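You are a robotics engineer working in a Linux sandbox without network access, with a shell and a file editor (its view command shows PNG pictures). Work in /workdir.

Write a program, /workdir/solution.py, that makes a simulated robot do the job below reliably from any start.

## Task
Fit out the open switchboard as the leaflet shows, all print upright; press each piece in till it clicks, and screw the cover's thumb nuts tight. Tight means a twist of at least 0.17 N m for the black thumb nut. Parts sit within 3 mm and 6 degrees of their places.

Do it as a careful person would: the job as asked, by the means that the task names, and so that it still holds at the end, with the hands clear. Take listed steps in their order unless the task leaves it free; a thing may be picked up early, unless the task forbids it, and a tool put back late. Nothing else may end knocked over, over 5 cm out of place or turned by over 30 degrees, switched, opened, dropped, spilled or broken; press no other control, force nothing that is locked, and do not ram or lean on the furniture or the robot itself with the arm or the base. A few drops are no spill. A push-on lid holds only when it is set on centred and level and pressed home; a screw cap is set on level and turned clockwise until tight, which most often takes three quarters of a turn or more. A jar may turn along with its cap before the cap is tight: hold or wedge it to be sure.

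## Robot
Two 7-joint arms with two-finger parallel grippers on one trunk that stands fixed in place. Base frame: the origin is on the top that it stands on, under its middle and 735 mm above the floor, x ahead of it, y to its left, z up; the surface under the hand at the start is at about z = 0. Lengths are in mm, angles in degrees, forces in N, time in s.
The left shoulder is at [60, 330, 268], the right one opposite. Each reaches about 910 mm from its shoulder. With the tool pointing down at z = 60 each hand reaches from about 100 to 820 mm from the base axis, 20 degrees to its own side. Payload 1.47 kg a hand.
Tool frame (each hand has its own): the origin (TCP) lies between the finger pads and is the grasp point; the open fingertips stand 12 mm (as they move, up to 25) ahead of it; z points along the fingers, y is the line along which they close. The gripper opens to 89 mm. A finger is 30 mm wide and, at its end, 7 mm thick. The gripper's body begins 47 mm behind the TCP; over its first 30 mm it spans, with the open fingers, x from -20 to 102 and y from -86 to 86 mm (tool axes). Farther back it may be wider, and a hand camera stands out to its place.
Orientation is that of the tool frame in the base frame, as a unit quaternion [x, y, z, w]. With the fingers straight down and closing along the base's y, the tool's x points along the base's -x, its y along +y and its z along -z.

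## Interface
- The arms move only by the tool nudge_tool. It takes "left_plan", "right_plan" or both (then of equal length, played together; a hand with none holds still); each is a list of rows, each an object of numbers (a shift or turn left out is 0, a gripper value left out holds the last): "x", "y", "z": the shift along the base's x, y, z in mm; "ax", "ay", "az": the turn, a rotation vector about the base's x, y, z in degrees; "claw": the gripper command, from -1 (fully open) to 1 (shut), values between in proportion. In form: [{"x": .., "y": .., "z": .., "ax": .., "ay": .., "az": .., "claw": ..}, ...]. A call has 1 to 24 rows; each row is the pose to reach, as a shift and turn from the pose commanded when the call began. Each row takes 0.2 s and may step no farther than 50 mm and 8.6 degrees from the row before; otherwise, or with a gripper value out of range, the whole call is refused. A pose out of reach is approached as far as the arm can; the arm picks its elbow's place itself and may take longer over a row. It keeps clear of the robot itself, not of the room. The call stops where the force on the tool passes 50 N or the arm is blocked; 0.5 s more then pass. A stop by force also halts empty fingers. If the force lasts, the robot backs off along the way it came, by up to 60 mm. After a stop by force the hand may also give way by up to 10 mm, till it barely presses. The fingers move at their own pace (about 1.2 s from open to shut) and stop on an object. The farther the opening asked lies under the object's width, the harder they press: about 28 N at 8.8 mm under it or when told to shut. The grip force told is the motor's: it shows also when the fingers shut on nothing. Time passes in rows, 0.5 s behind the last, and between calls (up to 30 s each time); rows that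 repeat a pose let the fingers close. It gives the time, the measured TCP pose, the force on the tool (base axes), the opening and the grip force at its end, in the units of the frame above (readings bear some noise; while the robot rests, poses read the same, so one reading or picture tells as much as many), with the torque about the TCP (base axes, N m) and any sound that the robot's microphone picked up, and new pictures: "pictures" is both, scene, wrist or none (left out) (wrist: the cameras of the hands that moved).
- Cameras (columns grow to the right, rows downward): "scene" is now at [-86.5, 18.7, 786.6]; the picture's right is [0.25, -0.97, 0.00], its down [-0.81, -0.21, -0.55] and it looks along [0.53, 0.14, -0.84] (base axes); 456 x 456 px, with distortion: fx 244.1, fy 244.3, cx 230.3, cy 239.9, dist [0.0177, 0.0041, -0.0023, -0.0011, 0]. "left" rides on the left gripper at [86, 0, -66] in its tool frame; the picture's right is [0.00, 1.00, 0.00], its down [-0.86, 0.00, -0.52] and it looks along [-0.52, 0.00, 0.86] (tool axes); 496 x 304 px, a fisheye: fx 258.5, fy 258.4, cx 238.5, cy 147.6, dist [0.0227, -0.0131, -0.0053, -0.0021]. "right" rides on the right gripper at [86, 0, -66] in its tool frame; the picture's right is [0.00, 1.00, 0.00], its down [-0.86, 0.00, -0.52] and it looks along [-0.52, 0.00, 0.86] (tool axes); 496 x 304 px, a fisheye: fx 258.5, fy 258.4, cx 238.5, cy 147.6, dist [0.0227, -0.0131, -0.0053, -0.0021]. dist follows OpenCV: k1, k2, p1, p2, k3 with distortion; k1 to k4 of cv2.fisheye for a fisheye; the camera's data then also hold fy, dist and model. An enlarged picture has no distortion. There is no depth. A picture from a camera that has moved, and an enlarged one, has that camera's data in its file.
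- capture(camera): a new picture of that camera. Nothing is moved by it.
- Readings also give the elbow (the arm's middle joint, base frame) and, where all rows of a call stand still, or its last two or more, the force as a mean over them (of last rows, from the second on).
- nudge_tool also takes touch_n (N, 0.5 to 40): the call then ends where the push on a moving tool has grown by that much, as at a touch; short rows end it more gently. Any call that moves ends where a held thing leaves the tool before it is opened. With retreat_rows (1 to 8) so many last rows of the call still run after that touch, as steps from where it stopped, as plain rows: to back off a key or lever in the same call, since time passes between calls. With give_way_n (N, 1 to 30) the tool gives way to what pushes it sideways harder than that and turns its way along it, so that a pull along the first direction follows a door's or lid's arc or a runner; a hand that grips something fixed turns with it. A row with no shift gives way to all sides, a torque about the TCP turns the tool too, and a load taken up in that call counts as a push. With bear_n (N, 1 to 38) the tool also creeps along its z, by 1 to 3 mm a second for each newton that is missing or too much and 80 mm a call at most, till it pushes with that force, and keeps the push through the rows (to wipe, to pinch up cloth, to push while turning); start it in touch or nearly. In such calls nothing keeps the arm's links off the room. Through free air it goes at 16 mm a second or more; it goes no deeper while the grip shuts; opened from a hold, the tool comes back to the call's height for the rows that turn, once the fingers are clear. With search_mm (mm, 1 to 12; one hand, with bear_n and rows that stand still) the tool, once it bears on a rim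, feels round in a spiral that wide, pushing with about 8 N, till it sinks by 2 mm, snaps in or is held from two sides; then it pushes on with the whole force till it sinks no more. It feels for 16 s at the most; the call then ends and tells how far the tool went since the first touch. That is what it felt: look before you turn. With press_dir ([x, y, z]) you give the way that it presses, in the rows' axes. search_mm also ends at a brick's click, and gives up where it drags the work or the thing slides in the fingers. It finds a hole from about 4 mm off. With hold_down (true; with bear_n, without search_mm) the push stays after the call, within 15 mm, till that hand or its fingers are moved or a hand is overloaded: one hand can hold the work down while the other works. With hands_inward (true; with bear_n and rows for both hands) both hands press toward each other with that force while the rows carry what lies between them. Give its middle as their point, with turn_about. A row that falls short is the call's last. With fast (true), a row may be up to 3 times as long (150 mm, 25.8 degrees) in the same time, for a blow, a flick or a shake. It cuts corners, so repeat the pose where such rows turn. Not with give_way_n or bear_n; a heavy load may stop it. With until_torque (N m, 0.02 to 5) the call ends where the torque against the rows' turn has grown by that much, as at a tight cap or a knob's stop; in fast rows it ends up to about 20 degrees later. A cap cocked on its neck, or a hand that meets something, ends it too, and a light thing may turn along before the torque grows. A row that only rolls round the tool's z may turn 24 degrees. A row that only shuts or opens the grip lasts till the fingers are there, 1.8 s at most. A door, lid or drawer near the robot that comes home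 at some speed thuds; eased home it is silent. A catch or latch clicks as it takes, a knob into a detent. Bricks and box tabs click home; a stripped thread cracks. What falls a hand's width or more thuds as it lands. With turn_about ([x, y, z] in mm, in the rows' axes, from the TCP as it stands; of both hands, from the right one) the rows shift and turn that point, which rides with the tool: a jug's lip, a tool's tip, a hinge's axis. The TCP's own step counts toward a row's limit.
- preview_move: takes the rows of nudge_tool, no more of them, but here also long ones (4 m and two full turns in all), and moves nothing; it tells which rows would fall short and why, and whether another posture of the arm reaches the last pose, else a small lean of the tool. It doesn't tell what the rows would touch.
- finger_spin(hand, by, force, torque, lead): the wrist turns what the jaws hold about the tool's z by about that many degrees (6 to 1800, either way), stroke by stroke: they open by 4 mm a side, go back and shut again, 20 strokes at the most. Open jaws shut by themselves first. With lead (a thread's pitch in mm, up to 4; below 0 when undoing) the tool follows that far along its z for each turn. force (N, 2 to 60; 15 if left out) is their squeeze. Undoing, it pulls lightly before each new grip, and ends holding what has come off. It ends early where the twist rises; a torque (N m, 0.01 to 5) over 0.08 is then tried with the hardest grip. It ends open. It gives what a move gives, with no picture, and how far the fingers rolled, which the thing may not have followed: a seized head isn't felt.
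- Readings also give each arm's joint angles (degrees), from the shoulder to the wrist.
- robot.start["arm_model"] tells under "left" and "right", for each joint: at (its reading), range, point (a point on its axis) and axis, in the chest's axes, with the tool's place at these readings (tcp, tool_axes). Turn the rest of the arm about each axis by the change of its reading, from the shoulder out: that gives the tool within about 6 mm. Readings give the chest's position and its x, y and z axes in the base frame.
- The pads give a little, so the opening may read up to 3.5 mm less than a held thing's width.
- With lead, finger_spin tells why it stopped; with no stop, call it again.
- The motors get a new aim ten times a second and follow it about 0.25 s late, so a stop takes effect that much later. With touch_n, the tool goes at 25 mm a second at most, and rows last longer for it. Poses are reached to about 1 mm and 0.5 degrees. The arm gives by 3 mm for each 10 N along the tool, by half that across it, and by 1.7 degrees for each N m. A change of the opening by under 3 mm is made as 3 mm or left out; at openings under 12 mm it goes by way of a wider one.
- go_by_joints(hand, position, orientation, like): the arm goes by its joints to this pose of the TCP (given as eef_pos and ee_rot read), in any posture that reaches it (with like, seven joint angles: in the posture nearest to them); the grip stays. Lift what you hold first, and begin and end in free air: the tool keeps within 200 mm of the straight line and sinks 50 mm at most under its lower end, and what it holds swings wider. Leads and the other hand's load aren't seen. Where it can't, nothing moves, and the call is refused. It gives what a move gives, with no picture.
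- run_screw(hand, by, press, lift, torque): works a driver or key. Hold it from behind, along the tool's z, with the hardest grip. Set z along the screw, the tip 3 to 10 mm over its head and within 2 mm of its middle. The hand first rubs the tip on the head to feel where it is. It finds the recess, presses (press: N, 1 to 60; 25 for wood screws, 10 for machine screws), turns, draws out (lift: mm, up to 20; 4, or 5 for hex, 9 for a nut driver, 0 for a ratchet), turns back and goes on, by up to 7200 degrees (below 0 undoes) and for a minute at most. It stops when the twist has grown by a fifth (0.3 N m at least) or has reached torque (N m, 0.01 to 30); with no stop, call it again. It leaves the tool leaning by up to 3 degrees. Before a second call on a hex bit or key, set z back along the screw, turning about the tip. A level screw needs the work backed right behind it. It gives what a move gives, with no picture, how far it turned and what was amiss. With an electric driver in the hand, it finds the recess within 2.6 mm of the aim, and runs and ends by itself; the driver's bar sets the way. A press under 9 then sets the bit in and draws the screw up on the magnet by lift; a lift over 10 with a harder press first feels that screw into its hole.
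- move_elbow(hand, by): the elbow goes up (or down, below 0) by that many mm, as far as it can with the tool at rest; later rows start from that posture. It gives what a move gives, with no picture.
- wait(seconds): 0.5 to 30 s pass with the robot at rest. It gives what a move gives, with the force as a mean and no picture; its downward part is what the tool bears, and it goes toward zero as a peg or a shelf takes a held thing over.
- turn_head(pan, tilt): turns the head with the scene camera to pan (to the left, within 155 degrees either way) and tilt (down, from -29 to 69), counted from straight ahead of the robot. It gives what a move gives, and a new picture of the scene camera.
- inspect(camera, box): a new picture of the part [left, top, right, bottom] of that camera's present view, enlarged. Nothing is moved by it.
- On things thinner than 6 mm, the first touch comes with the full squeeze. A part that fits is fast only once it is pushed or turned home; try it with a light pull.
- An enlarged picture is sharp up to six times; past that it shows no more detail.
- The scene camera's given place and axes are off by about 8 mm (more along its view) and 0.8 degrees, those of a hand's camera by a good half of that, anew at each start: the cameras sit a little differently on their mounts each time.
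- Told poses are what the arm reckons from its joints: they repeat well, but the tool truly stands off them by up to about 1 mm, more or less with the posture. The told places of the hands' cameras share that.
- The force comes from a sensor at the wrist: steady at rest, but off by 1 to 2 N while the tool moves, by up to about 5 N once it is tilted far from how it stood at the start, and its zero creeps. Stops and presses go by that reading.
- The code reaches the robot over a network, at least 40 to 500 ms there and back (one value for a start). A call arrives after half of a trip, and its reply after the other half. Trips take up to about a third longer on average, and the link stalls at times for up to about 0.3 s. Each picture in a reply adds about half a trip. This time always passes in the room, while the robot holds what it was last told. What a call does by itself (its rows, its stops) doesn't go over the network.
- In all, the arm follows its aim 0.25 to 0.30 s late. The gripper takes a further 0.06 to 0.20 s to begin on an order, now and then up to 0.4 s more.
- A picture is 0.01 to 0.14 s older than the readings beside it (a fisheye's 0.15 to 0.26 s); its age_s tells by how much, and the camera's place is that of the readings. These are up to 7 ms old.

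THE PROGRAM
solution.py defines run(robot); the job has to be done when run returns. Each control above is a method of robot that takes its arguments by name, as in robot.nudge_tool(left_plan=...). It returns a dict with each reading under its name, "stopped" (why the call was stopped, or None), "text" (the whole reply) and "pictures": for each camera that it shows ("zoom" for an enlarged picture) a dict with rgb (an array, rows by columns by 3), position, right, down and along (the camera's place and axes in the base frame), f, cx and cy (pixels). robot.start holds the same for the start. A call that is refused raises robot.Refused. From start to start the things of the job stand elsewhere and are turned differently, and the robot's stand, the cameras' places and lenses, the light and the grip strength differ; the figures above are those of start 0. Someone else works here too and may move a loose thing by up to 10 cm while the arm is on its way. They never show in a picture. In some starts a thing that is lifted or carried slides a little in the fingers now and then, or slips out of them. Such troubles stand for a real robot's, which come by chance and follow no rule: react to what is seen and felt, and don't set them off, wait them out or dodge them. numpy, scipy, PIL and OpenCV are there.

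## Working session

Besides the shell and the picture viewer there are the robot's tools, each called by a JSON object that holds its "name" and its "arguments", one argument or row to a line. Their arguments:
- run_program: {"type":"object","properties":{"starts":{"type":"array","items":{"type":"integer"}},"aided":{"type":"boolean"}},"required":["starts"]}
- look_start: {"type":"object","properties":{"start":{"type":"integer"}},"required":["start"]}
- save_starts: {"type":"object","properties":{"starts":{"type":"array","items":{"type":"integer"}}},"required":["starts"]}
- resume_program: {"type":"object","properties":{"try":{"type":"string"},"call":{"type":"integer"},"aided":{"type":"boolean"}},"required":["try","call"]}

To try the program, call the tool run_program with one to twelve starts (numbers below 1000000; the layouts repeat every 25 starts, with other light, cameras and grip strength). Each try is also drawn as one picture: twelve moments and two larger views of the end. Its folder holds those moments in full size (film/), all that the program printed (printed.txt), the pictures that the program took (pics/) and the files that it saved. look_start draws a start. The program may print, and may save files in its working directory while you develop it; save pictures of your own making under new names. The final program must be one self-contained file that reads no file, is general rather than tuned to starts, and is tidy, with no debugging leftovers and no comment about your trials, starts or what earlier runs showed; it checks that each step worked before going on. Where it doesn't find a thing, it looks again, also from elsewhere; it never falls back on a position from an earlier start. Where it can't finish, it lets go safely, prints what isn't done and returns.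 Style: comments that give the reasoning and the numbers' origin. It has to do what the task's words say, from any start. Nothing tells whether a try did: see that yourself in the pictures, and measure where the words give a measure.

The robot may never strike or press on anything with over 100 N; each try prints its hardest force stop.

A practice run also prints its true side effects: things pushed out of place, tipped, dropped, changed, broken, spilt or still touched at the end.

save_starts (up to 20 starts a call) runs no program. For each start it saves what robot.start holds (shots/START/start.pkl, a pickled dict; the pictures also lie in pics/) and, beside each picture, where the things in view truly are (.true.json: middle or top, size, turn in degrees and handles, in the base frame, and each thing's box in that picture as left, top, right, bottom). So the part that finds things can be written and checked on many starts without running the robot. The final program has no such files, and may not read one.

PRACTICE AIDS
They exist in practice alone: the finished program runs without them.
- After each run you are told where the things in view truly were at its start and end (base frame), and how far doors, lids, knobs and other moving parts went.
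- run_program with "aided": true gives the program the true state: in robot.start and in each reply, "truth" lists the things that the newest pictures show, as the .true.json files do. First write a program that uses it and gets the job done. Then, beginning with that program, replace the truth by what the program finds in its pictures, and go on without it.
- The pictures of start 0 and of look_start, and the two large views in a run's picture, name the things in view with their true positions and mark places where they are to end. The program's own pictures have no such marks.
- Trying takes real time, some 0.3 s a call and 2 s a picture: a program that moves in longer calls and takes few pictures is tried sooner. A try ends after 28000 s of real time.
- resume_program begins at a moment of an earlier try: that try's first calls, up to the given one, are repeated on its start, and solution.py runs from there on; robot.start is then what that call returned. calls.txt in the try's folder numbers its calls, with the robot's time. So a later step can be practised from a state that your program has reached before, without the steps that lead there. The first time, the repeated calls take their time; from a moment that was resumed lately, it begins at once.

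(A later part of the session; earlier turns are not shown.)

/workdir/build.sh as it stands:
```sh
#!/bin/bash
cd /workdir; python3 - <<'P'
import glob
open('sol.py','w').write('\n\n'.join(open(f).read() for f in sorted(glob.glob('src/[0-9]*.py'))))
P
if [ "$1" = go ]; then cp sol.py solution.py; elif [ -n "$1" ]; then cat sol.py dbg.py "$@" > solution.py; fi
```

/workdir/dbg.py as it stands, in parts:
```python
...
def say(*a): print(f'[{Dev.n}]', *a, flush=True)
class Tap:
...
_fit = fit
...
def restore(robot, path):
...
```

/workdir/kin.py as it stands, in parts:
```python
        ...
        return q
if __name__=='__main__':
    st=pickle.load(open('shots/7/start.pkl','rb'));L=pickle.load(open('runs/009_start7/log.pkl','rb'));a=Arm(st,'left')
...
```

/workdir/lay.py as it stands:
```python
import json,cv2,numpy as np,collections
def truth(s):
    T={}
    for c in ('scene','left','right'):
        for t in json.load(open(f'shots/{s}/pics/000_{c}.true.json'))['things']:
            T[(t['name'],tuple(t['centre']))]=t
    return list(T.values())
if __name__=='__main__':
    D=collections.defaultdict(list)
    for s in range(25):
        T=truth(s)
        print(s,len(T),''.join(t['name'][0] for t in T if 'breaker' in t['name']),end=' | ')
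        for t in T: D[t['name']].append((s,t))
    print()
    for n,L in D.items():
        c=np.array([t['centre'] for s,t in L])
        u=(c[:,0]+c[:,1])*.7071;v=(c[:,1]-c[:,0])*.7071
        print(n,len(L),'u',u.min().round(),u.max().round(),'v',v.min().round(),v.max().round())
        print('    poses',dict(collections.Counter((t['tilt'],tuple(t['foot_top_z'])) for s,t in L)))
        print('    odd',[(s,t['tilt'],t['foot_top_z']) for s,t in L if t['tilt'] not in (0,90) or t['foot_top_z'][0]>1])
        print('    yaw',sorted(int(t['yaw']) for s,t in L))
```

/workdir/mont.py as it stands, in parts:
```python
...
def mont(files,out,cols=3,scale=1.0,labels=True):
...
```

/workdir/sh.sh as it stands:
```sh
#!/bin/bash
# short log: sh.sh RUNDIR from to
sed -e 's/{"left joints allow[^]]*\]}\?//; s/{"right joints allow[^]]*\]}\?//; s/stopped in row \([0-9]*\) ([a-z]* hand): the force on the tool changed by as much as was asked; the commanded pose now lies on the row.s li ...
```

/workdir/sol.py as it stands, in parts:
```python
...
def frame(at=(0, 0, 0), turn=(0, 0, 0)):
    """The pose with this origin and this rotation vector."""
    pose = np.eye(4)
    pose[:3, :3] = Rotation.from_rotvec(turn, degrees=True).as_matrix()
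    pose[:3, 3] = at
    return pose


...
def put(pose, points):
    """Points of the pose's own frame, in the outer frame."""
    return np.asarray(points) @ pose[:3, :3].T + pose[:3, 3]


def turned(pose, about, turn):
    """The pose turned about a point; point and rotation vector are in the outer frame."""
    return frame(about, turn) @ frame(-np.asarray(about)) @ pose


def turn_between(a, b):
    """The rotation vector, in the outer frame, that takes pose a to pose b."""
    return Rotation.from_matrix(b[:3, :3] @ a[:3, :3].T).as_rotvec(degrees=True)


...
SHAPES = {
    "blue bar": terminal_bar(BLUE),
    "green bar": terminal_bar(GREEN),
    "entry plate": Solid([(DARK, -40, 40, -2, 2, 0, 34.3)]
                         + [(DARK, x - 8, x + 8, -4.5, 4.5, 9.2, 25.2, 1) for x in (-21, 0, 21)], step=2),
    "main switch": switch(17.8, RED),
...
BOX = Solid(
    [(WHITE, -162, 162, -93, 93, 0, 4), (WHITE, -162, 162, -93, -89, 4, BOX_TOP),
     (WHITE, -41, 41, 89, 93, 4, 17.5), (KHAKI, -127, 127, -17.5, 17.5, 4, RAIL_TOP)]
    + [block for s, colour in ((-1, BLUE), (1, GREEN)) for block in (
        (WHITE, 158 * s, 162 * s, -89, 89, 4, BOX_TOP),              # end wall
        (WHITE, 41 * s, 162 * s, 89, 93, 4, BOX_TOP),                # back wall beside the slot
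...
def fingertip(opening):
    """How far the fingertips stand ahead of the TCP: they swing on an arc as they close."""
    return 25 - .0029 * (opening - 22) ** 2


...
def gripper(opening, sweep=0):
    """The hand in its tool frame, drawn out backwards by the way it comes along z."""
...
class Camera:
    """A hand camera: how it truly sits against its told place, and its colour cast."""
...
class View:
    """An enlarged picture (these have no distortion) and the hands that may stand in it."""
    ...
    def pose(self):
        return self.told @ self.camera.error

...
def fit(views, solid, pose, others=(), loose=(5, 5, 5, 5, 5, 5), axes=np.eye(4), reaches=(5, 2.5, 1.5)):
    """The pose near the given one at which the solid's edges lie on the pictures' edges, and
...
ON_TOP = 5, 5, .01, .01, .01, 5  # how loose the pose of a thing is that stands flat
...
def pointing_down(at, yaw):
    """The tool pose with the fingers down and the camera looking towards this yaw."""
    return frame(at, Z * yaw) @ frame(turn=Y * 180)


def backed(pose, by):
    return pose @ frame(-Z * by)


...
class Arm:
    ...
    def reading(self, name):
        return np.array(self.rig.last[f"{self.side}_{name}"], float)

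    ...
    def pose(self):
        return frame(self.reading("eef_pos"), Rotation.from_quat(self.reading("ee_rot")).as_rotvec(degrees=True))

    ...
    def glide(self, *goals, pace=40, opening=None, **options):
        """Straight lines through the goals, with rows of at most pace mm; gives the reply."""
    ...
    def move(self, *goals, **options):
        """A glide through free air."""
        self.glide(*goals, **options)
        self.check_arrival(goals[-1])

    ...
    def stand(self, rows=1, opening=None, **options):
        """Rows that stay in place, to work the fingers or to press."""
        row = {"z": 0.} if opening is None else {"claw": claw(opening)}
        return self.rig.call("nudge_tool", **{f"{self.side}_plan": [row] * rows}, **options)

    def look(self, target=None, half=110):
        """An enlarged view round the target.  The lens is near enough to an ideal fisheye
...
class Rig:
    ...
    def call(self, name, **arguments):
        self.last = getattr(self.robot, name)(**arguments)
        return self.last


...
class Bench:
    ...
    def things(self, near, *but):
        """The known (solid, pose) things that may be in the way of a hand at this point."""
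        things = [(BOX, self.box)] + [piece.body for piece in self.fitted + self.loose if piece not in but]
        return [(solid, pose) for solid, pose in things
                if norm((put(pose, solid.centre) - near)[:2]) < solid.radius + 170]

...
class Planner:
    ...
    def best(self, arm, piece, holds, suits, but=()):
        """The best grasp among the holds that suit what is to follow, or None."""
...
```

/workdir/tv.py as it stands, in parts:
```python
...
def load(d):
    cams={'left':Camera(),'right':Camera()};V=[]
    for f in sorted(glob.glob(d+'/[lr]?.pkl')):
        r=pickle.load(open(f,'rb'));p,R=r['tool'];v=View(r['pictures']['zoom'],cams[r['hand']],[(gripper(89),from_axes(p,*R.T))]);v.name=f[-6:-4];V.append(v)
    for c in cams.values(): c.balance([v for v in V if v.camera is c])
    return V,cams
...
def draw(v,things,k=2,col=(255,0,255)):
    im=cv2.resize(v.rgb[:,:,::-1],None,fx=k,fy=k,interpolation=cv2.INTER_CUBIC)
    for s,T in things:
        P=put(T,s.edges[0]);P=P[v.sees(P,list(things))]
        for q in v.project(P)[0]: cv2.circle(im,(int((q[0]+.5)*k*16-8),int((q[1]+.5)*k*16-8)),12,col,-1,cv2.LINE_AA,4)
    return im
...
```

View /workdir/runs/018_start2/film.png

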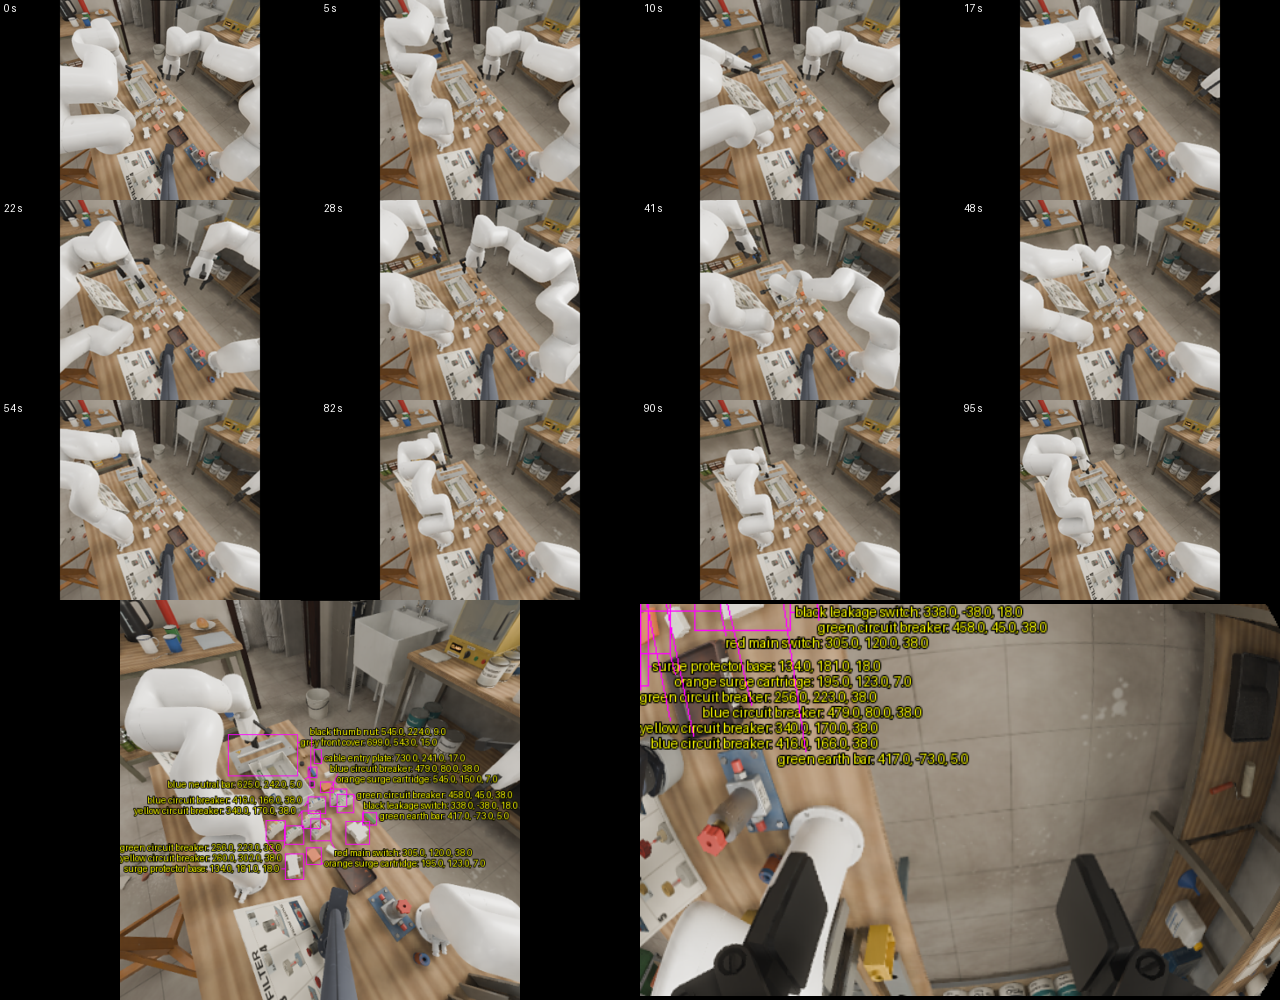

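```bash
cd /workdir && python3 -c "
import json
t=json.load(open('shots/2/pics/000_scene.true.json')) if __import__('os').path.exists('shots/2/pics/000_scene.true.json') else None
import glob;print(glob.glob('shots/2/*')+glob.glob('shots/2/pics/*'))
print(json.dumps(t)[:2500])
"; cat > x2.py <<'E'
def run(robot):
    robot = Tap(robot)
    job = restore(robot, '/workdir/runs/018_start2/s0045.pkl')
    arm = job.rig.left; piece = arm.piece
    def peek():
        say('moment', arm.reading('moment') * 1000, 'F', arm.reading('ft_force'))
        v = arm.look(put(arm.pose @ inv(arm.hold.pose), [0, 0, 0]), 150)
        fit([v], piece.solid, arm.pose @ inv(arm.hold.pose), loose=(3, 1, 3, 4, 6, 1), axes=arm.pose, reaches=(12, 8, 5, 2.5, 1.5))
    peek()
    for _ in range(3):
        job.rig.call('wait', seconds=2); peek()
    try:
        for _ in range(3):
            arm.move(frame((-30, -30, 0)) @ arm.pose, pace=10); peek()
    except Trouble as e: say(e)
    print(' ' * 1500)
E
./build.sh x2.py
```

```text
['shots/2/start.pkl', 'shots/2/pics', 'shots/2/pics/000_scene.png', 'shots/2/pics/000_left.json', 'shots/2/pics/000_left.png', 'shots/2/pics/000_scene.json', 'shots/2/pics/000_scene.true.json', 'shots/2/pics/000_right.true.json', 'shots/2/pics/000_right.png', 'shots/2/pics/000_left.true.json', 'shots/2/pics/000_right.json']
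{"time_s": 0.0, "things": [{"name": "grey front cover", "centre": [770.0, 569.0, 11.0], "size": [324.0, 186.0, 22.0], "yaw": 127.0, "tilt": 0, "foot_top_z": [0.0, 22.0], "box": [130, 144, 200, 186]}, {"name": "cable entry plate", "centre": [730.0, 241.0, 17.0], "size": [80.0, 10.0, 34.0], "yaw": -141.0, "tilt": 0, "foot_top_z": [0.0, 35.0], "box": [221, 170, 229, 186]}, {"name": "red main switch", "centre": [305.0, 120.0, 38.0], "size": [36.0, 80.0, 75.0], "yaw": 51.0, "tilt": 0, "foot_top_z": [0.0, 75.0], "box": [217, 249, 240, 274]}, {"name": "black leakage switch", "centre": [338.0, -38.0, 18.0], "size": [36.0, 80.0, 75.0], "yaw": -37.0, "tilt": 90, "foot_top_z": [0.0, 36.0], "box": [257, 252, 284, 278]}, {"name": "surge protector base", "centre": [134.0, 181.0, 18.0], "size": [36.0, 80.0, 56.0], "yaw": 120.0, "tilt": 90, "foot_top_z": [0.0, 36.0], "box": [188, 289, 209, 318]}, {"name": "orange surge cartridge", "centre": [195.0, 123.0, 7.0], "size": [14.0, 39.0, 50.0], "yaw": -132.0, "tilt": 90, "foot_top_z": [0.0, 14.0], "box": [212, 282, 229, 301]}, {"name": "orange surge cartridge", "centre": [545.0, 150.0, 7.0], "size": [14.0, 39.0, 50.0], "yaw": -49.0, "tilt": 90, "foot_top_z": [0.0, 14.0], "box": [228, 207, 243, 219]}, {"name": "green circuit breaker", "centre": [458.0, 45.0, 38.0], "size": [18.0, 80.0, 75.0], "yaw": 49.0, "tilt": 0, "foot_top_z": [0.0, 75.0], "box": [247, 221, 266, 242]}, {"name": "green circuit breaker", "centre": [256.0, 223.0, 38.0], "size": [18.0, 80.0, 75.0], "yaw": 54.0, "tilt": 0, "foot_top_z": [0.0, 75.0], "box": [187, 256, 209, 278]}, {"name": "blue circuit breaker", "centre": [479.0, 80.0, 38.0], "size": [18.0, 80.0, 75.0], "yaw": 44.0, "tilt": 0, "foot_top_z": [0.0, 75.0], "box": [239, 215, 258, 235]}, {"name": "yellow circuit breaker",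 "centre": [340.0, 170.0, 38.0], "size": [18.0, 80.0, 75.0], "yaw": 49.0, "tilt": 0, "foot_top_z": [0.0, 75.0], "box": [207, 240, 228, 260]}, {"name": "blue circuit breaker", "centre": [416.0, 166.0, 38.0], "size": [18.0, 80.0, 75.0], "yaw": 42.0, "tilt": 0, "foot_top_z": [0.0, 75.0], "box": [214, 224, 234, 243]}, {"name": "yellow circuit breaker", "centre": [260.0, 302.0, 38.0], "size": [18.0, 80.0, 75.0], "yaw": 59.0, "tilt": 0, "foot_top_z": [0.0, 75.0], "box": [168, 251, 188, 273]}, {"name": "blue neutral bar", "centre": [625.0, 242.0, 5.0], "size": [64.0, 11.0, 22.0], "yaw": -141.0, "tilt": 90, "foot_top_z": [0.0, 11.0], "box": [214, 190, 225, 202]}, {"name": "green earth bar", "ce
```

{"name": "resume_program", "arguments": {
  "try": "018_start2",
  "call": 45
}}

```text
start 2: the program ran to its end; ended at 106 s after 10 calls; force stops 0; side effects: db cover is still touched; picture: runs/019_start2/film.png
truly, at the start (base frame, mm): grey front cover middle [770.0, 569.0, 11.0], turned 127.0 degrees; cable entry plate middle [730.0, 241.0, 17.0], turned -141.0 degrees; red main switch middle [305.0, 120.0, 38.0], turned 51.0 degrees; black leakage switch middle [338.0, -38.0, 18.0], turned -37.0 degrees; surge protector base middle [134.0, 181.0, 18.0], turned 120.0 degrees; orange surge cartridge middle [195.0, 123.0, 7.0], turned -132.0 degrees; orange surge cartridge middle [545.0, 150.0, 7.0], turned -49.0 degrees; green circuit breaker middle [458.0, 45.0, 38.0], turned 49.0 degrees; green circuit breaker middle [256.0, 223.0, 38.0], turned 54.0 degrees; blue circuit breaker middle [479.0, 80.0, 38.0], turned 44.0 degrees; yellow circuit breaker middle [340.0, 170.0, 38.0], turned 49.0 degrees; blue circuit breaker middle [416.0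, 166.0, 38.0], turned 42.0 degrees; yellow circuit breaker middle [260.0, 302.0, 38.0], turned 59.0 degrees; blue neutral bar middle [625.0, 242.0, 5.0], turned -141.0 degrees; green earth bar middle [417.0, -73.0, 5.0], turned -127.0 degrees; black thumb nut middle [545.0, 224.0, 9.0], turned -44.0 degrees
truly, at the end (base frame, mm): grey front cover middle [708.0, 530.0, 82.0], turned 134.0 degrees; cable entry plate middle [730.0, 241.0, 17.0], turned -141.0 degrees; red main switch middle [305.0, 120.0, 38.0], turned 51.0 degrees; black leakage switch middle [338.0, -38.0, 18.0], turned -37.0 degrees; surge protector base middle [134.0, 181.0, 18.0], turned 120.0 degrees; orange surge cartridge middle [195.0, 123.0, 7.0], turned -132.0 degrees; orange surge cartridge middle [545.0, 150.0, 7.0], turned -49.0 degrees; green circuit breaker middle [458.0, 45.0, 38.0], turned 49.0 degrees; green circuit breaker middle [256.0, 223.0, 38.0], turned 54.0 degrees; blue circuit breaker middle [479.0, 80.0, 38.0], turned 44.0 degrees; yellow circuit breaker middle [340.0, 170.0, 38.0], turned 49.0 degrees; blue circuit breaker middle [416.0, 166.0, 38.0], turned 42.0 degrees; yellow circuit breaker middle [260.0, 302.0, 38.0], turned 59.0 degrees; blue neutral bar middle [625.0, 242.0, 5.0], turned -141.0 degrees; green earth bar middle [417.0, -73.0, 5.0], turned -127.0 degrees; black thumb nut middle [545.0, 224.0, 9.0], turned -44.0 degrees
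 [-602.4 -384.3  354. ] F [-0.1, 0.3, 0.3] o 88.8 g 0.1  
[47] moment [-20. 120. -10.] F [ 0.  0. -2.]
[48]    fit peek cover 0.27 shift [-1.6  1.9 -9.5] turn [-0.5 -4.4 -0.4]
[49]   t99 wait r {'seconds': 2} [ 354.6 -329.9  354. ] [-602.4 -384.3  354. ] F [-0.1, 0.1, 0.3] o 88.8 g 0.1  
[49] moment [10. 70. 10.] F [-0.2 -0.1 -2.1]
[50]    fit peek cover 0.24 shift [ 0.2  1.1 -4.9] turn [-0.8 -1.3  0.6]
[51]   t102 wait r {'seconds': 2} [ 354.6 -329.9  354. ] [-602.4 -384.3  354. ] F [-0.1, -0.2, 0.3] o 88.8 g 0.0  
[51] moment [-30.  80.  10.] F [-0.1  0.1 -2.1]
[52]    fit peek cover 0.27 shift [ 1.1  1.8 -3.5] turn [ 0.  -1.1 -0.1]
[53]   t104 nudge_ l  [653.6 551.7 129.4] [232.1  28.4 129.4] F [-0.1, 0.0, -1.6] o 7.9 g 27.7  
[53] moment [-40.  30.   0.] F [-0.1  0.  -1.6]
[54]    fit peek cover 0.32 shift [ -2.4   1.1 -11.5] turn [-2.  -7.1 -0.1]
[55]   t106 nudge_ l  [625.1 527.8 132.5] [195.   31.6 132.5] F [3.5, 5.8, -0.4] o 9.6 g 27.7  
[55] the left hand stopped short: None
```

```bash
cd /workdir && cat > pv.py <<'E'
"""pv.py RUNDIR out cols scale n n n : montage of saved views, with saved fits drawn if 'f' suffix"""
import sys,pickle,cv2,glob,numpy as np,mont
from sol import *
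import tv
def loadv(d,n):
    r=pickle.load(open(f'{d}/v{int(n):04d}.pkl','rb'));c=Camera();c.error=r['error'];c.white=r['white'];c.calibrated=True
    t=r['told'];v=View(dict(rgb=cv2.imdecode(r['jpg'],1),position=t[:3,3],right=t[:3,0],down=t[:3,1],along=t[:3,2],f=r['f'],cx=r['centre'][0],cy=r['centre'][1]),c,[(gripper(round(o)),p) for o,p in r['hands']])
    v.name=f'{int(n):04d}';v.side=r['side'];v.tool=r['hands'][0 if r['side']=='left' else 1][1];return v
if __name__=='__main__':
    d,out,cols,k=sys.argv[1:5];ims=[]
    for n in sys.argv[5:]:
        v=loadv(d,n.rstrip('f'));things=[]
        if n.endswith('f'):
            for f in glob.glob(f'{d}/f{v.name}_*.pkl'):
                name,p=pickle.load(open(f,'rb'));things.append((SHAPES.get(name,BOX),p))
        im=tv.draw(v,things,float(k)) if things else cv2.resize(v.rgb[:,:,::-1],None,fx=float(k),fy=float(k),interpolation=cv2.INTER_CUBIC)
        cv2.putText(im,n,(3,14),0,.5,(0,255,255),1);ims.append(im)
    mont.mont(ims,out,int(cols))
E
python3 pv.py runs/019_start2 v/a.png 3 1 48 50 52 54; ls runs/019_start2/film
```

```text
00_0s.png
01_5s.png
02_17s.png
03_22s.png
04_28s.png
05_34s.png
06_48s.png
07_54s.png
08_82s.png
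09_90s.png
10_102s.png
11_106s.png
```

View /workdir/v/a.png

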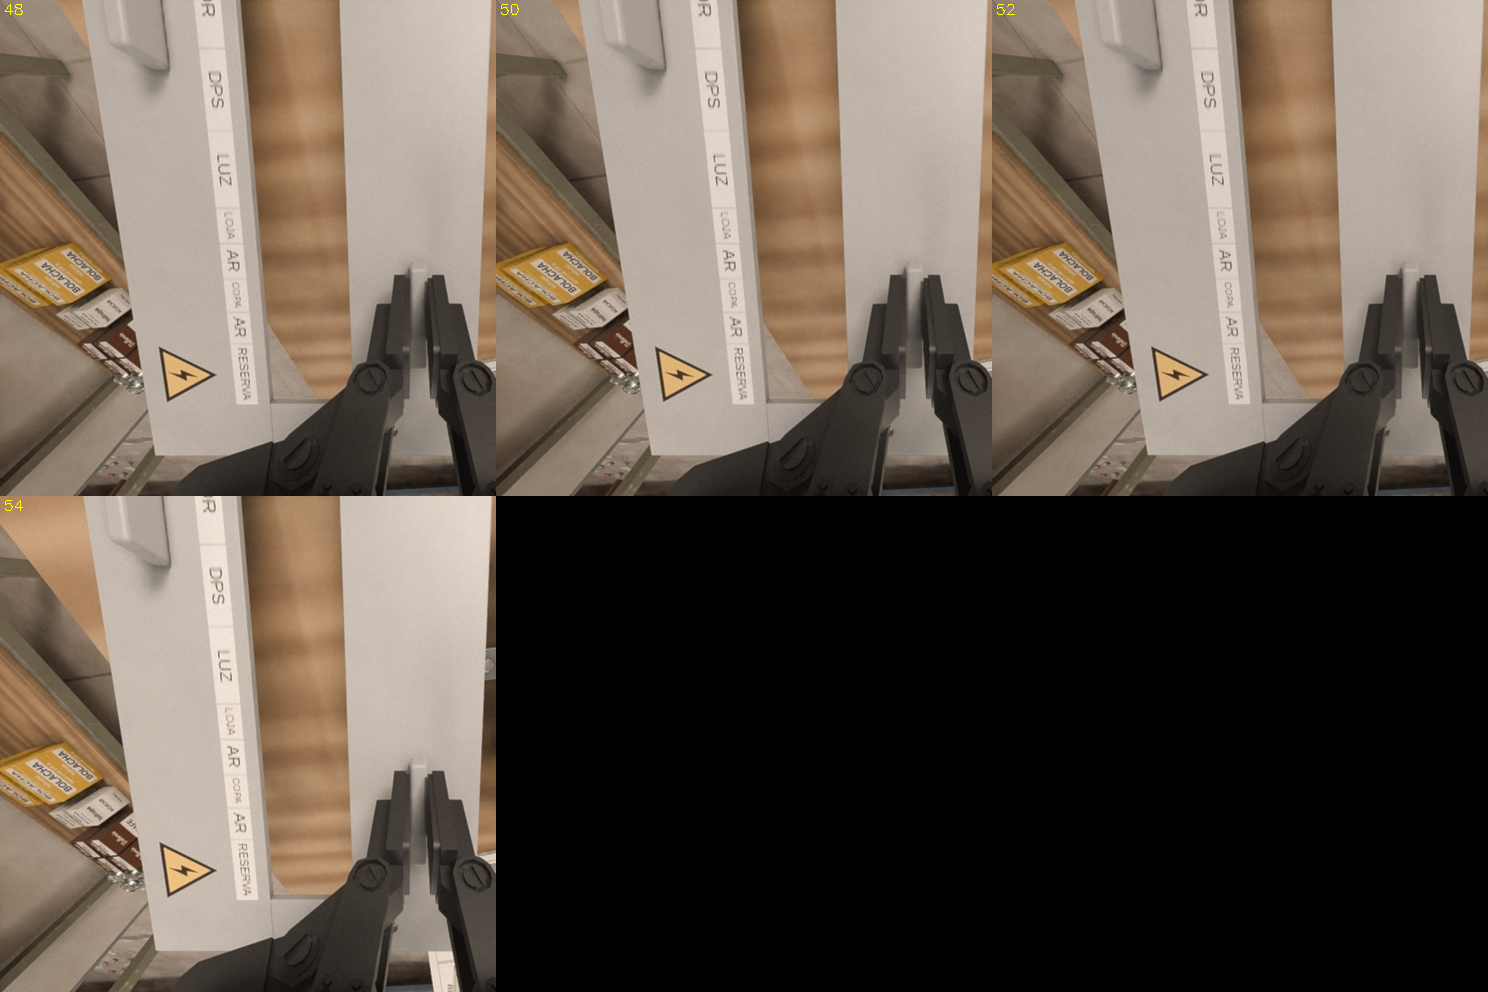

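```bash
cd /workdir && cat > t16.py <<'E'
from pv import *
import tv
st=pickle.load(open('runs/018_start2/s0045.pkl','rb'))
hold=st['held'][0][1][0];S=SHAPES['cover'];ims=[]
for n in (48,52,54):
    v=loadv('runs/019_start2',n);p0=v.tool@inv(hold);best=[]
    tip=put(v.tool,Z*20)
    for ax in (-10,-5,0,5,10):
        for ay in range(-20,21,5):
            p=turned(p0,tip,v.tool[:3,:3]@np.array([ax,ay,0]))
            q,e=fit([v],S,p,loose=(5,3,5,4,4,2),axes=v.tool,reaches=(10,6,3,1.5));best.append((e,q))
    e,q=max(best,key=lambda b:b[0]);d=inv(p0)@q
    print(n,e,'rib shift',put(d,[62,60,12])-[62,60,12],'centre',d[:3,3],'turn',turn_between(np.eye(4),d))
    ims.append(tv.draw(v,[(S,q)],1))
print(hold.round(1))
mont.mont(ims,'v/a.png',3)
E
python3 t16.py
```

```text
48 0.873923386113847 rib shift [  2.17   1.65 -13.  ] centre [ 11.85   1.57 -36.23] turn [ -0.25 -23.22  -0.02]
52 0.8709256862658512 rib shift [  1.82   1.75 -13.19] centre [ 11.6    1.7  -36.61] turn [ -0.14 -23.32  -0.01]
54 0.8678898306244824 rib shift [  2.41   1.18 -13.08] centre [ 11.89   1.38 -36.49] turn [ -0.09 -23.2   -0.24]
[[-1.   0.   0.  62. ]
 [ 0.   1.   0.  60. ]
 [-0.   0.  -1.  29.3]
 [ 0.   0.   0.   1. ]]
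```

View /workdir/v/a.png

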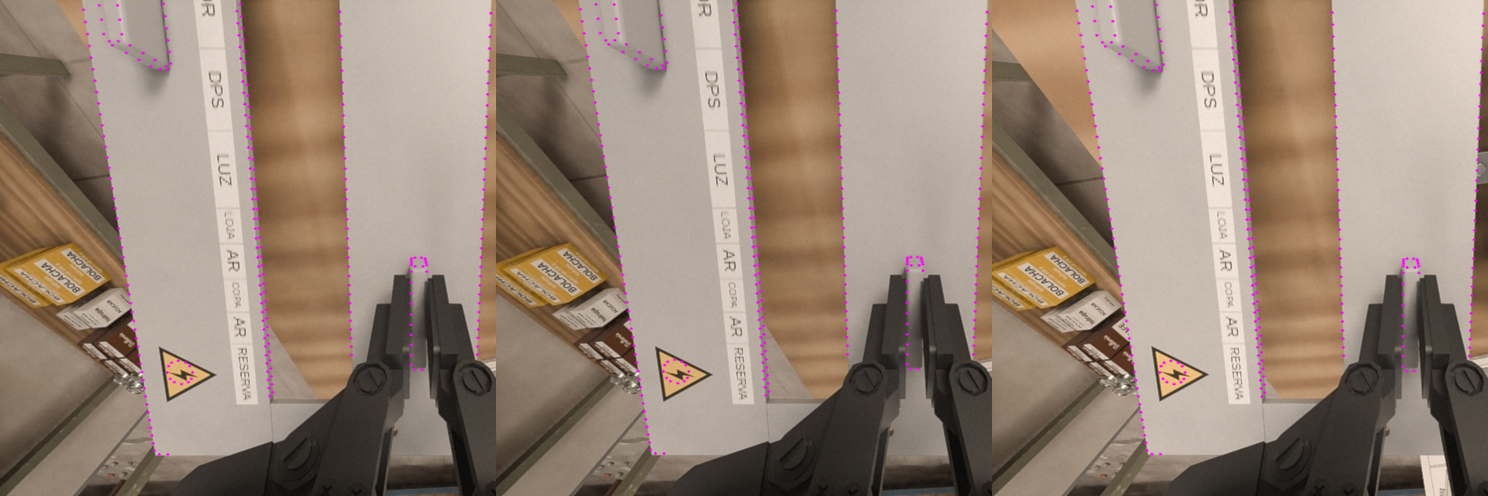

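```bash
cd /workdir && cat > x2.py <<'E'
def run(robot):
    robot = Tap(robot)
    job = restore(robot, '/workdir/runs/018_start2/s0039.pkl')
    arm = job.rig.left; piece = next(p for p in job.bench.loose if p.kind == 'cover'); S = piece.solid
    def peek(hold):
        v = arm.look(put(arm.pose @ inv(hold), [0, 0, 0]), 150)
        p0 = arm.pose @ inv(hold); tip = put(arm.pose, Z * 20)
        q, e = max((_fit([v], S, turned(p0, tip, arm.pose[:3, 1] * ay), loose=(5, 3, 5, 4, 4, 2), axes=arm.pose, reaches=(10, 6, 3, 1.5)) for ay in range(-20, 21, 5)), key=lambda f: f[1])
        d = inv(p0) @ q
        say('   PEEK', f'{e:.2f} rib', put(d, [62, 60, 12]) - [62, 60, 12], 'turn', turn_between(np.eye(4), d), 'M', arm.reading('moment') * 1000)
        return q
    try:
      for x, tip in ((62, 5), (62, 2.5), (52, 2.5), (70, 2.5)):
        say('TRIAL', x, tip)
        v = arm.look(piece.centre, 150); piece.pose, e = _fit([v], S, piece.pose, loose=ON_TOP, reaches=(10, 5, 2.5, 1.5))
        hold = pointing_down((x, 60, tip + fingertip(8)), 0)
        tool = piece.pose @ hold
        arm.stand(opening=16)
        arm.glide(backed(tool, 25), tool, touch_n=5)
        arm.stand(opening=0); peek(hold)
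        for z in (15, 40, 80):
            arm.glide(frame(Z * z) @ tool, pace=8); peek(hold)
        job.rig.call('wait', seconds=5); peek(hold)
        arm.glide(frame(Z * 2) @ tool, pace=8, touch_n=6)
        arm.stand(opening=18)
        arm.glide(backed(tool, 80))
    except Exception: traceback.print_exc(file=sys.stdout)
    print(' ' * 1500)
E
./build.sh x2.py
```

```text
(no output)
```

{"name": "resume_program", "arguments": {
  "try": "018_start2",
  "call": 42
}}

```text
start 2: the program ran to its end; ended at 189 s after 64 calls; force stops 0; side effects: none; picture: runs/020_start2/film.png
truly, at the start (base frame, mm): grey front cover middle [770.0, 569.0, 11.0], turned 127.0 degrees; cable entry plate middle [730.0, 241.0, 17.0], turned -141.0 degrees; red main switch middle [305.0, 120.0, 38.0], turned 51.0 degrees; black leakage switch middle [338.0, -38.0, 18.0], turned -37.0 degrees; surge protector base middle [134.0, 181.0, 18.0], turned 120.0 degrees; orange surge cartridge middle [195.0, 123.0, 7.0], turned -132.0 degrees; orange surge cartridge middle [545.0, 150.0, 7.0], turned -49.0 degrees; green circuit breaker middle [458.0, 45.0, 38.0], turned 49.0 degrees; green circuit breaker middle [256.0, 223.0, 38.0], turned 54.0 degrees; blue circuit breaker middle [479.0, 80.0, 38.0], turned 44.0 degrees; yellow circuit breaker middle [340.0, 170.0, 38.0], turned 49.0 degrees; blue circuit breaker middle [416.0, 166.0, 38.0], turned 42.0 degrees; yellow circuit breaker middle [260.0, 302.0, 38.0], turned 59.0 degrees; blue neutral bar middle [625.0, 242.0, 5.0], turned -141.0 degrees; green earth bar middle [417.0, -73.0, 5.0], turned -127.0 degrees; black thumb nut middle [545.0, 224.0, 9.0], turned -44.0 degrees
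truly, at the end (base frame, mm): grey front cover middle [769.0, 567.0, 11.0], turned 126.0 degrees; cable entry plate middle [730.0, 241.0, 17.0], turned -141.0 degrees; red main switch middle [305.0, 120.0, 38.0], turned 51.0 degrees; black leakage switch middle [338.0, -38.0, 18.0], turned -37.0 degrees; surge protector base middle [134.0, 181.0, 18.0], turned 120.0 degrees; orange surge cartridge middle [195.0, 123.0, 7.0], turned -132.0 degrees; orange surge cartridge middle [545.0, 150.0, 7.0], turned -49.0 degrees; green circuit breaker middle [458.0, 45.0, 38.0], turned 49.0 degrees; green circuit breaker middle [256.0, 223.0, 38.0], turned 54.0 degrees; blue circuit breaker middle [479.0, 80.0, 38.0], turned 44.0 degrees; yellow circuit breaker middle [340.0, 170.0, 38.0], turned 49.0 degrees; blue circuit breaker middle [416.0, 166.0, 38.0], turned 42.0 degrees; yellow circuit breaker middle [260.0, 302.0, 38.0], turned 59.0 degrees; blue neutral bar middle [625.0, 242.0, 5.0], turned -141.0 degrees; green earth bar middle [417.0, -73.0, 5.0], turned -127.0 degrees; black thumb nut middle [545.0, 224.0, 9.0], turned -44.0 degrees
4]    PEEK 0.88 rib [-4.2  0.7 -1.3] turn [-0.1 -0.5  0.2] M [ 30. 160.  20.]
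[95]   t174 nudge_ l  [679.6 591.7  68.7] [278.8  38.3  68.7] F [-0.1, -0.1, -2.6] o 7.9 g 18.6  
[96]    PEEK 0.87 rib [-2.9  1.6 -4.3] turn [ 0.1 -2.7  0. ] M [ 70. 180.  10.]
[97]   t176 nudge_ l  [678.5 591.5 107.4] [277.8  39.  107.4] F [0.1, -0.2, -2.4] o 7.9 g 18.3  
[98]    PEEK 0.87 rib [-2.9  1.8 -4.4] turn [ 0.1 -2.6  0. ] M [ 90. 200.   0.]
[99]   t182 wait r {'seconds': 5} [ 354.6 -330.   354.1] [-602.4 -384.3  354.1] F [-0.6, -0.1, 0.3] o 88.8 g 0.2  
[100]    PEEK 0.87 rib [-2.9  1.8 -4.3] turn [ 0.2 -2.6  0. ] M [ 70. 220.   0.]
[101]   t186 nudge_ l {'touch_n': 6} [678.2 591.1  30. ] [277.3  38.9  30. ] F [0.4, 0.0, -0.7] o 7.9 g 17.9  
[101]       miss [-0.2 -0.4  1.1] [-0.6 -0.9 -0.1]
[102]   t187 nudge_ l {'open': 18.0} [678.9 590.9  29.7] [277.7  38.2  29.7] F [0.5, -0.5, 0.8] o 17.5 g 0.1  
[103]   t188 nudge_ l  [678.  591.8 106.1] [277.7  39.5 106.1] F [0.2, -0.7, 0.3] o 17.5 g 0.0
```

```bash
cd /workdir && ./sh.sh runs/020_start2 0 999 200
```

```text
[39] TRIAL 62 5
[41]   t86 nudge_ l {'open': 16.0} [685.  581.9 134.9] [275.7  27.6 134.9] F [0.1, 0.0, -0.1] o 15.6 g 0.0  
[42]   t91 nudge_ l {'touch_n': 5} [684.7 582.4  29.5] [275.8  28.1  29.5] F [0.2, -0.2, -0.2] o 15.6 g 0.0  
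[42]       miss [-0.   0.4  0.1] [0.1 0.2 0.2]
[43]   t92 nudge_ l {'open': 0.0} [684.7 582.4  29.4] [275.8  28.1  29.4] F [0.0, -0.1, 0.0] o 7.9 g 27.9  
[44]    PEEK 0.89 rib [-0.3  1.1 -0.4] turn [-0.3  0.1 -0.2] M [10. 30. 10.]
[45]   t94 nudge_ l  [685.1 582.3  47.2] [276.   27.8  47.2] F [0.4, 0.0, 1.0] o 3.6 g 1.8  
[46]    PEEK 0.50 rib [ 13.    4.7 -17.8] turn [-9.8 -0.7  0.1] M [50.  0. 10.]
[47]   t95 nudge_ l  [684.6 582.   59.8] [275.4  27.9  59.8] F [-0.1, 0.0, -0.2] o 0.0 g 23.2 stopped in row 3 (left hand): the held thing left the tool; the commanded pose is now the measured one 
[48]    PEEK 0.40 rib [ 13.3   4.  -18.1] turn [-6.6  5.1 -1.6] M [ 10. -10.   0.]
[49]   t98 nudge_ l  [684.3 582.  109.5] [275.2  28.1 109.5] F [0.2, -0.2, -0.3] o 0.0 g 22.4  
[50]    PEEK 0.33 rib [ 3.1 -5.4 -1.1] turn [-1.5 10.7 -2.7] M [40. 50.  0.]
[51]   t104 wait r {'seconds': 5} [ 354.6 -330.   354.1] [-602.4 -384.3  354.1] F [-0.4, -0.1, 0.2] o 88.8 g 0.1  
[52]    PEEK 0.35 rib [ 1.  -6.9  1.3] turn [ 5.8 -0.2 -0.1] M [20. 20.  0.]
[53]   t108 nudge_ l {'touch_n': 6} [685.6 581.9  46.4] [276.1  27.1  46.4] F [-0.2, -0.2, 0.6] o 0.0 g 23.0 stopped in row 10 (left hand): TOUCH 
[53]       miss [ 0.9 -0.1 15. ] [ 0.1 -0.2 -0.3]
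[54]   t110 nudge_ l {'open': 18.0} [684.6 581.6  46.1] [275.2  27.6  46.1] F [0.2, 0.1, -0.4] o 18.0 g 0.1  
[55]   t111 nudge_ l  [685.  582.2 109.6] [275.9  27.8 109.6] F [0.0, 0.2, -0.5] o 18.0 g 0.0  
[55] TRIAL 62 2.5
[57]   t112 nudge_ l {'open': 16.0} [685.  582.2 109.6] [275.9  27.8 109.6] F [0.0, 0.2, -0.4] o 14.9 g 0.0  
[58]   t117 nudge_ l {'touch_n': 5} [687.1 584.9  29.5] [279.3  28.2  29.5] F [0.5, 0.0, 0.5] o 14.9 g 0.1 stopped in row 3 (left hand): TOUCH 
[58]       miss [ 0.6 -0.   2.6] [ 0.1 -0.   0.2]
[59]   t118 nudge_ l {'open': 0.0} [686.9 585.3  29.6] [279.4  28.6  29.6] F [-0.1, -0.7, 0.4] o 7.9 g 28.0  
[60]    PEEK 0.89 rib [-1.4  1.8 -3. ] turn [-0.3 -0.3 -0.1] M [170. 100.  40.]
[61]   t120 nudge_ l  [685.7 584.4  41.1] [277.9  28.8  41.1] F [0.3, 0.0, -2.5] o 7.9 g 27.4  
[62]    PEEK 0.86 rib [-2.7  1.7 -3.2] turn [-0.3 -0.6  0.1] M [ 20. 230.   0.]
[63]   t122 nudge_ l  [686.7 584.7  66.7] [278.8  28.4  66.7] F [0.1, -0.1, -2.7] o 7.9 g 27.7  
[64]    PEEK 0.88 rib [-2.7  1.6 -2.5] turn [-0.3 -0.6  0. ] M [ 60. 200.  10.]
[65]   t124 nudge_ l  [686.7 585.6 107.2] [279.5  29.  107.2] F [0.3, 0.2, -2.6] o 7.9 g 28.4  
[66]    PEEK 0.87 rib [-2.9  1.4 -3.1] turn [-0.3 -0.6 -0. ] M [ 10. 220.   0.]
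[67]   t131 wait r {'seconds': 5} [ 354.6 -330.   354.1] [-602.4 -384.3  354.1] F [-0.3, 0.2, 0.3] o 88.8 g 0.1  
[68]    PEEK 0.87 rib [-2.7  1.5 -3.1] turn [-0.2 -0.6 -0. ] M [ 60. 200.   0.]
[69]   t135 nudge_ l {'touch_n': 6} [686.7 584.6  29.7] [278.8  28.3  29.7] F [0.0, -0.2, -1.5] o 7.9 g 27.8  
[69]       miss [ 0.2 -0.3  0.8] [-0.2 -0.3 -0.1]
[70]   t136 nudge_ l {'open': 18.0} [686.9 584.8  30. ] [279.1  28.3  30. ] F [0.4, 0.0, -0.3] o 17.5 g 0.0  
[71]   t137 nudge_ l  [686.4 584.7 106. ] [278.6  28.6 106. ] F [-0.1, -0.5, -0.1] o 17.5 g 0.1  
[71] TRIAL 52 2.5
[73]   t139 nudge_ l {'open': 16.0} [686.3 585.  106.3] [278.8  28.8 106.3] F [0.1, -0.3, 0.0] o 17.5 g 0.1  
[74]   t143 nudge_ l {'touch_n': 5} [693.7 576.   29.4] [277.6  17.2  29.4] F [0.8, 0.4, 2.9] o 15.6 g 0.0  
[74]       miss [1.4 0.6 2.5] [ 0.1 -0.6  0.2]
[75]   t145 nudge_ l {'open': 0.0} [693.6 575.9  29.3] [277.5  17.2  29.3] F [-0.2, -0.2, 4.3] o 7.9 g 27.9  
[76]    PEEK 0.88 rib [-0.2  1.4 -2.7] turn [-0.2 -0.  -0.2] M [-30.  50.   0.]
[77]   t146 nudge_ l  [690.5 574.4  39.9] [274.3  18.4  39.9] F [-0.3, 0.0, -2.4] o 7.9 g 28.2  
[78]    PEEK 0.87 rib [-1.6  0.7 -3.8] turn [-0.3 -0.3  0. ] M [ 10. 120. -10.]
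[79]   t148 nudge_ l  [692.7 575.6  65.6] [276.7  17.7  65.6] F [0.0, -0.4, -2.2] o 7.9 g 28.1  
[80]    PEEK 0.87 rib [-1.4  1.5 -2.8] turn [-0.2 -0.3 -0. ] M [ 80. 180. -10.]
[81]   t150 nudge_ l  [693.4 576.1  92. ] [277.5  17.5  92. ] F [-0.1, 0.1, 0.1] o 0.0 g 22.8 stopped in row 4 (left hand): the held thing left the tool; the commanded pose is now the measured one 
[82]    PEEK 0.44 rib [  0.6 -10.9  -6.4] turn [ 1.8 -0.4 -0.7] M [0. 0. 0.]
[83]   t156 wait r {'seconds': 5} [ 354.6 -330.   354.1] [-602.4 -384.3  354.1] F [-0.6, -0.2, 0.6] o 88.8 g 0.0  
[84]    PEEK 0.36 rib [ 6.4 -8.  -4.5] turn [ 0.7 -2.9  0.8] M [10. 10.  0.]
[85]   t160 nudge_ l {'touch_n': 6} [693.2 575.8  46.4] [277.2  17.5  46.4] F [0.4, -0.4, 0.3] o 0.0 g 22.5 stopped in row 8 (left hand): TOUCH 
[85]       miss [ 0.9  0.4 17.5] [ 0.3 -0.3  0.2]
[86]   t161 nudge_ l {'open': 18.0} [692.8 575.7  46.4] [276.8  17.7  46.4] F [0.1, -0.3, 0.0] o 18.0 g 0.0  
[87]   t162 nudge_ l  [691.5 575.1 105.9] [275.5  18.2 105.9] F [-0.2, -0.4, -1.1] o 18.0 g 0.1  
[87] TRIAL 70 2.5
[89]   t164 nudge_ l {'open': 16.0} [692.  575.4 107. ] [276.  18. 107.] F [0.1, -0.2, -0.1] o 14.9 g 0.0  
[90]   t168 nudge_ l {'touch_n': 5} [679.  591.9  29.3] [278.5  38.9  29.3] F [-1.0, -0.5, 3.6] o 14.9 g 0.0  
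[90]       miss [0.6 0.4 2.4] [-0.2 -0.   0.1]
[91]   t170 nudge_ l {'open': 0.0} [678.9 591.9  29.1] [278.4  39.   29.1] F [0.9, 0.0, 4.1] o 7.9 g 18.1  
[92]    PEEK 0.89 rib [-3.   1.4 -2.7] turn [-0.1 -0.5  0.1] M [10. 40. 10.]
[93]   t172 nudge_ l  [676.6 590.9  37.4] [276.1  39.9  37.4] F [-0.6, 0.4, -3.0] o 7.9 g 18.1  
[94]    PEEK 0.88 rib [-4.2  0.7 -1.3] turn [-0.1 -0.5  0.2] M [ 30. 160.  20.]
[95]   t174 nudge_ l  [679.6 591.7  68.7] [278.8  38.3  68.7] F [-0.1, -0.1, -2.6] o 7.9 g 18.6  
[96]    PEEK 0.87 rib [-2.9  1.6 -4.3] turn [ 0.1 -2.7  0. ] M [ 70. 180.  10.]
[97]   t176 nudge_ l  [678.5 591.5 107.4] [277.8  39.  107.4] F [0.1, -0.2, -2.4] o 7.9 g 18.3  
[98]    PEEK 0.87 rib [-2.9  1.8 -4.4] turn [ 0.1 -2.6  0. ] M [ 90. 200.   0.]
[99]   t182 wait r {'seconds': 5} [ 354.6 -330.   354.1] [-602.4 -384.3  354.1] F [-0.6, -0.1, 0.3] o 88.8 g 0.2  
[100]    PEEK 0.87 rib [-2.9  1.8 -4.3] turn [ 0.2 -2.6  0. ] M [ 70. 220.   0.]
[101]   t186 nudge_ l {'touch_n': 6} [678.2 591.1  30. ] [277.3  38.9  30. ] F [0.4, 0.0, -0.7] o 7.9 g 17.9  
[101]       miss [-0.2 -0.4  1.1] [-0.6 -0.9 -0.1]
[102]   t187 nudge_ l {'open': 18.0} [678.9 590.9  29.7] [277.7  38.2  29.7] F [0.5, -0.5, 0.8] o 17.5 g 0.1  
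[103]   t188 nudge_ l  [678.  591.8 106.1] [277.7  39.5 106.1] F [0.2, -0.7, 0.3] o 17.5 g 0.0  
                                                                                                                                                                                                        
```

```bash
cd /workdir && grep '^\[39\] search' runs/018_start8/printed.txt; grep 'search' runs/018_start8/printed.txt | sed -n 2p; python3 pv.py runs/018_start8 v/a.png 3 1 149 160 21 24 26 10
```

```text
[39] search 20s missing [] cover [783. 588.  11.] [0 0 1] 0.95; cartridge [393. -70.   7.] [-1  0  0] 0.08; cartridge [302. -57.   7.] [-1  0  0] 0.04; blue bar [551. 176.   6.] [0 1 0] 0.14; nut [714. 365.   8.] [0 0 1] 1.00; leakage switch [244.  73.  18.] [1 0 0] 0.59; green breaker [459.  40.  37.] [0 0 1] 0.70; main switch [376.  39.  37.] [0 0 1] 1.82; blue breaker [478.  80.  37.] [0 0 1] 0.86; blank [602. 283.   9.] [1 0 0] 0.07; nut [422. 175.   8.] [0 0 1] 1.00; green breaker [258. 245.  37.] [0 0 1] 1.16; blue breaker [383. 141.  37.] [0 0 1] 1.24; surge base [145. 198.  18.] [1 0 0] 0.00; yellow breaker [383. 244.  37.] [0 0 1] 2.90; yellow breaker [299. 297.  37.] [0 0 1] 1.95; entry plate [700. 272.  17.] [0 0 1] 1.00; blank [318. 124.   9.] [-1  0  0] 0.07; green bar [637. 179.   6.] [0 1 0] 0.05
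[185] search 5s missing ['green breaker'] cover [783. 589.  11.] [0 0 1] 0.95; blue bar [552. 175.   4.] [0 1 0] 0.14; nut [714. 365.   8.] [0 0 1] 1.00; leakage switch [243.  73.  18.] [1 0 0] 0.59; blue breaker [477.  81.  37.] [0 0 1] 0.86; blank [602. 283.   9.] [1 0 0] 0.07; nut [422. 174.   8.] [0 0 1] 1.00; blue breaker [383. 140.  37.] [0 0 1] 1.24; yellow breaker [383. 244.  39.] [0 0 1] 2.90; yellow breaker [299. 297.  37.] [0 0 1] 1.95; entry plate [700. 272.  17.] [0 0 1] 1.00; blank [318. 124.   9.] [-1  0  0] 0.07; green bar [638. 179.   6.] [0 1 0] 0.05; main switch [376.  39.  37.] [0 0 1] 1.98
```

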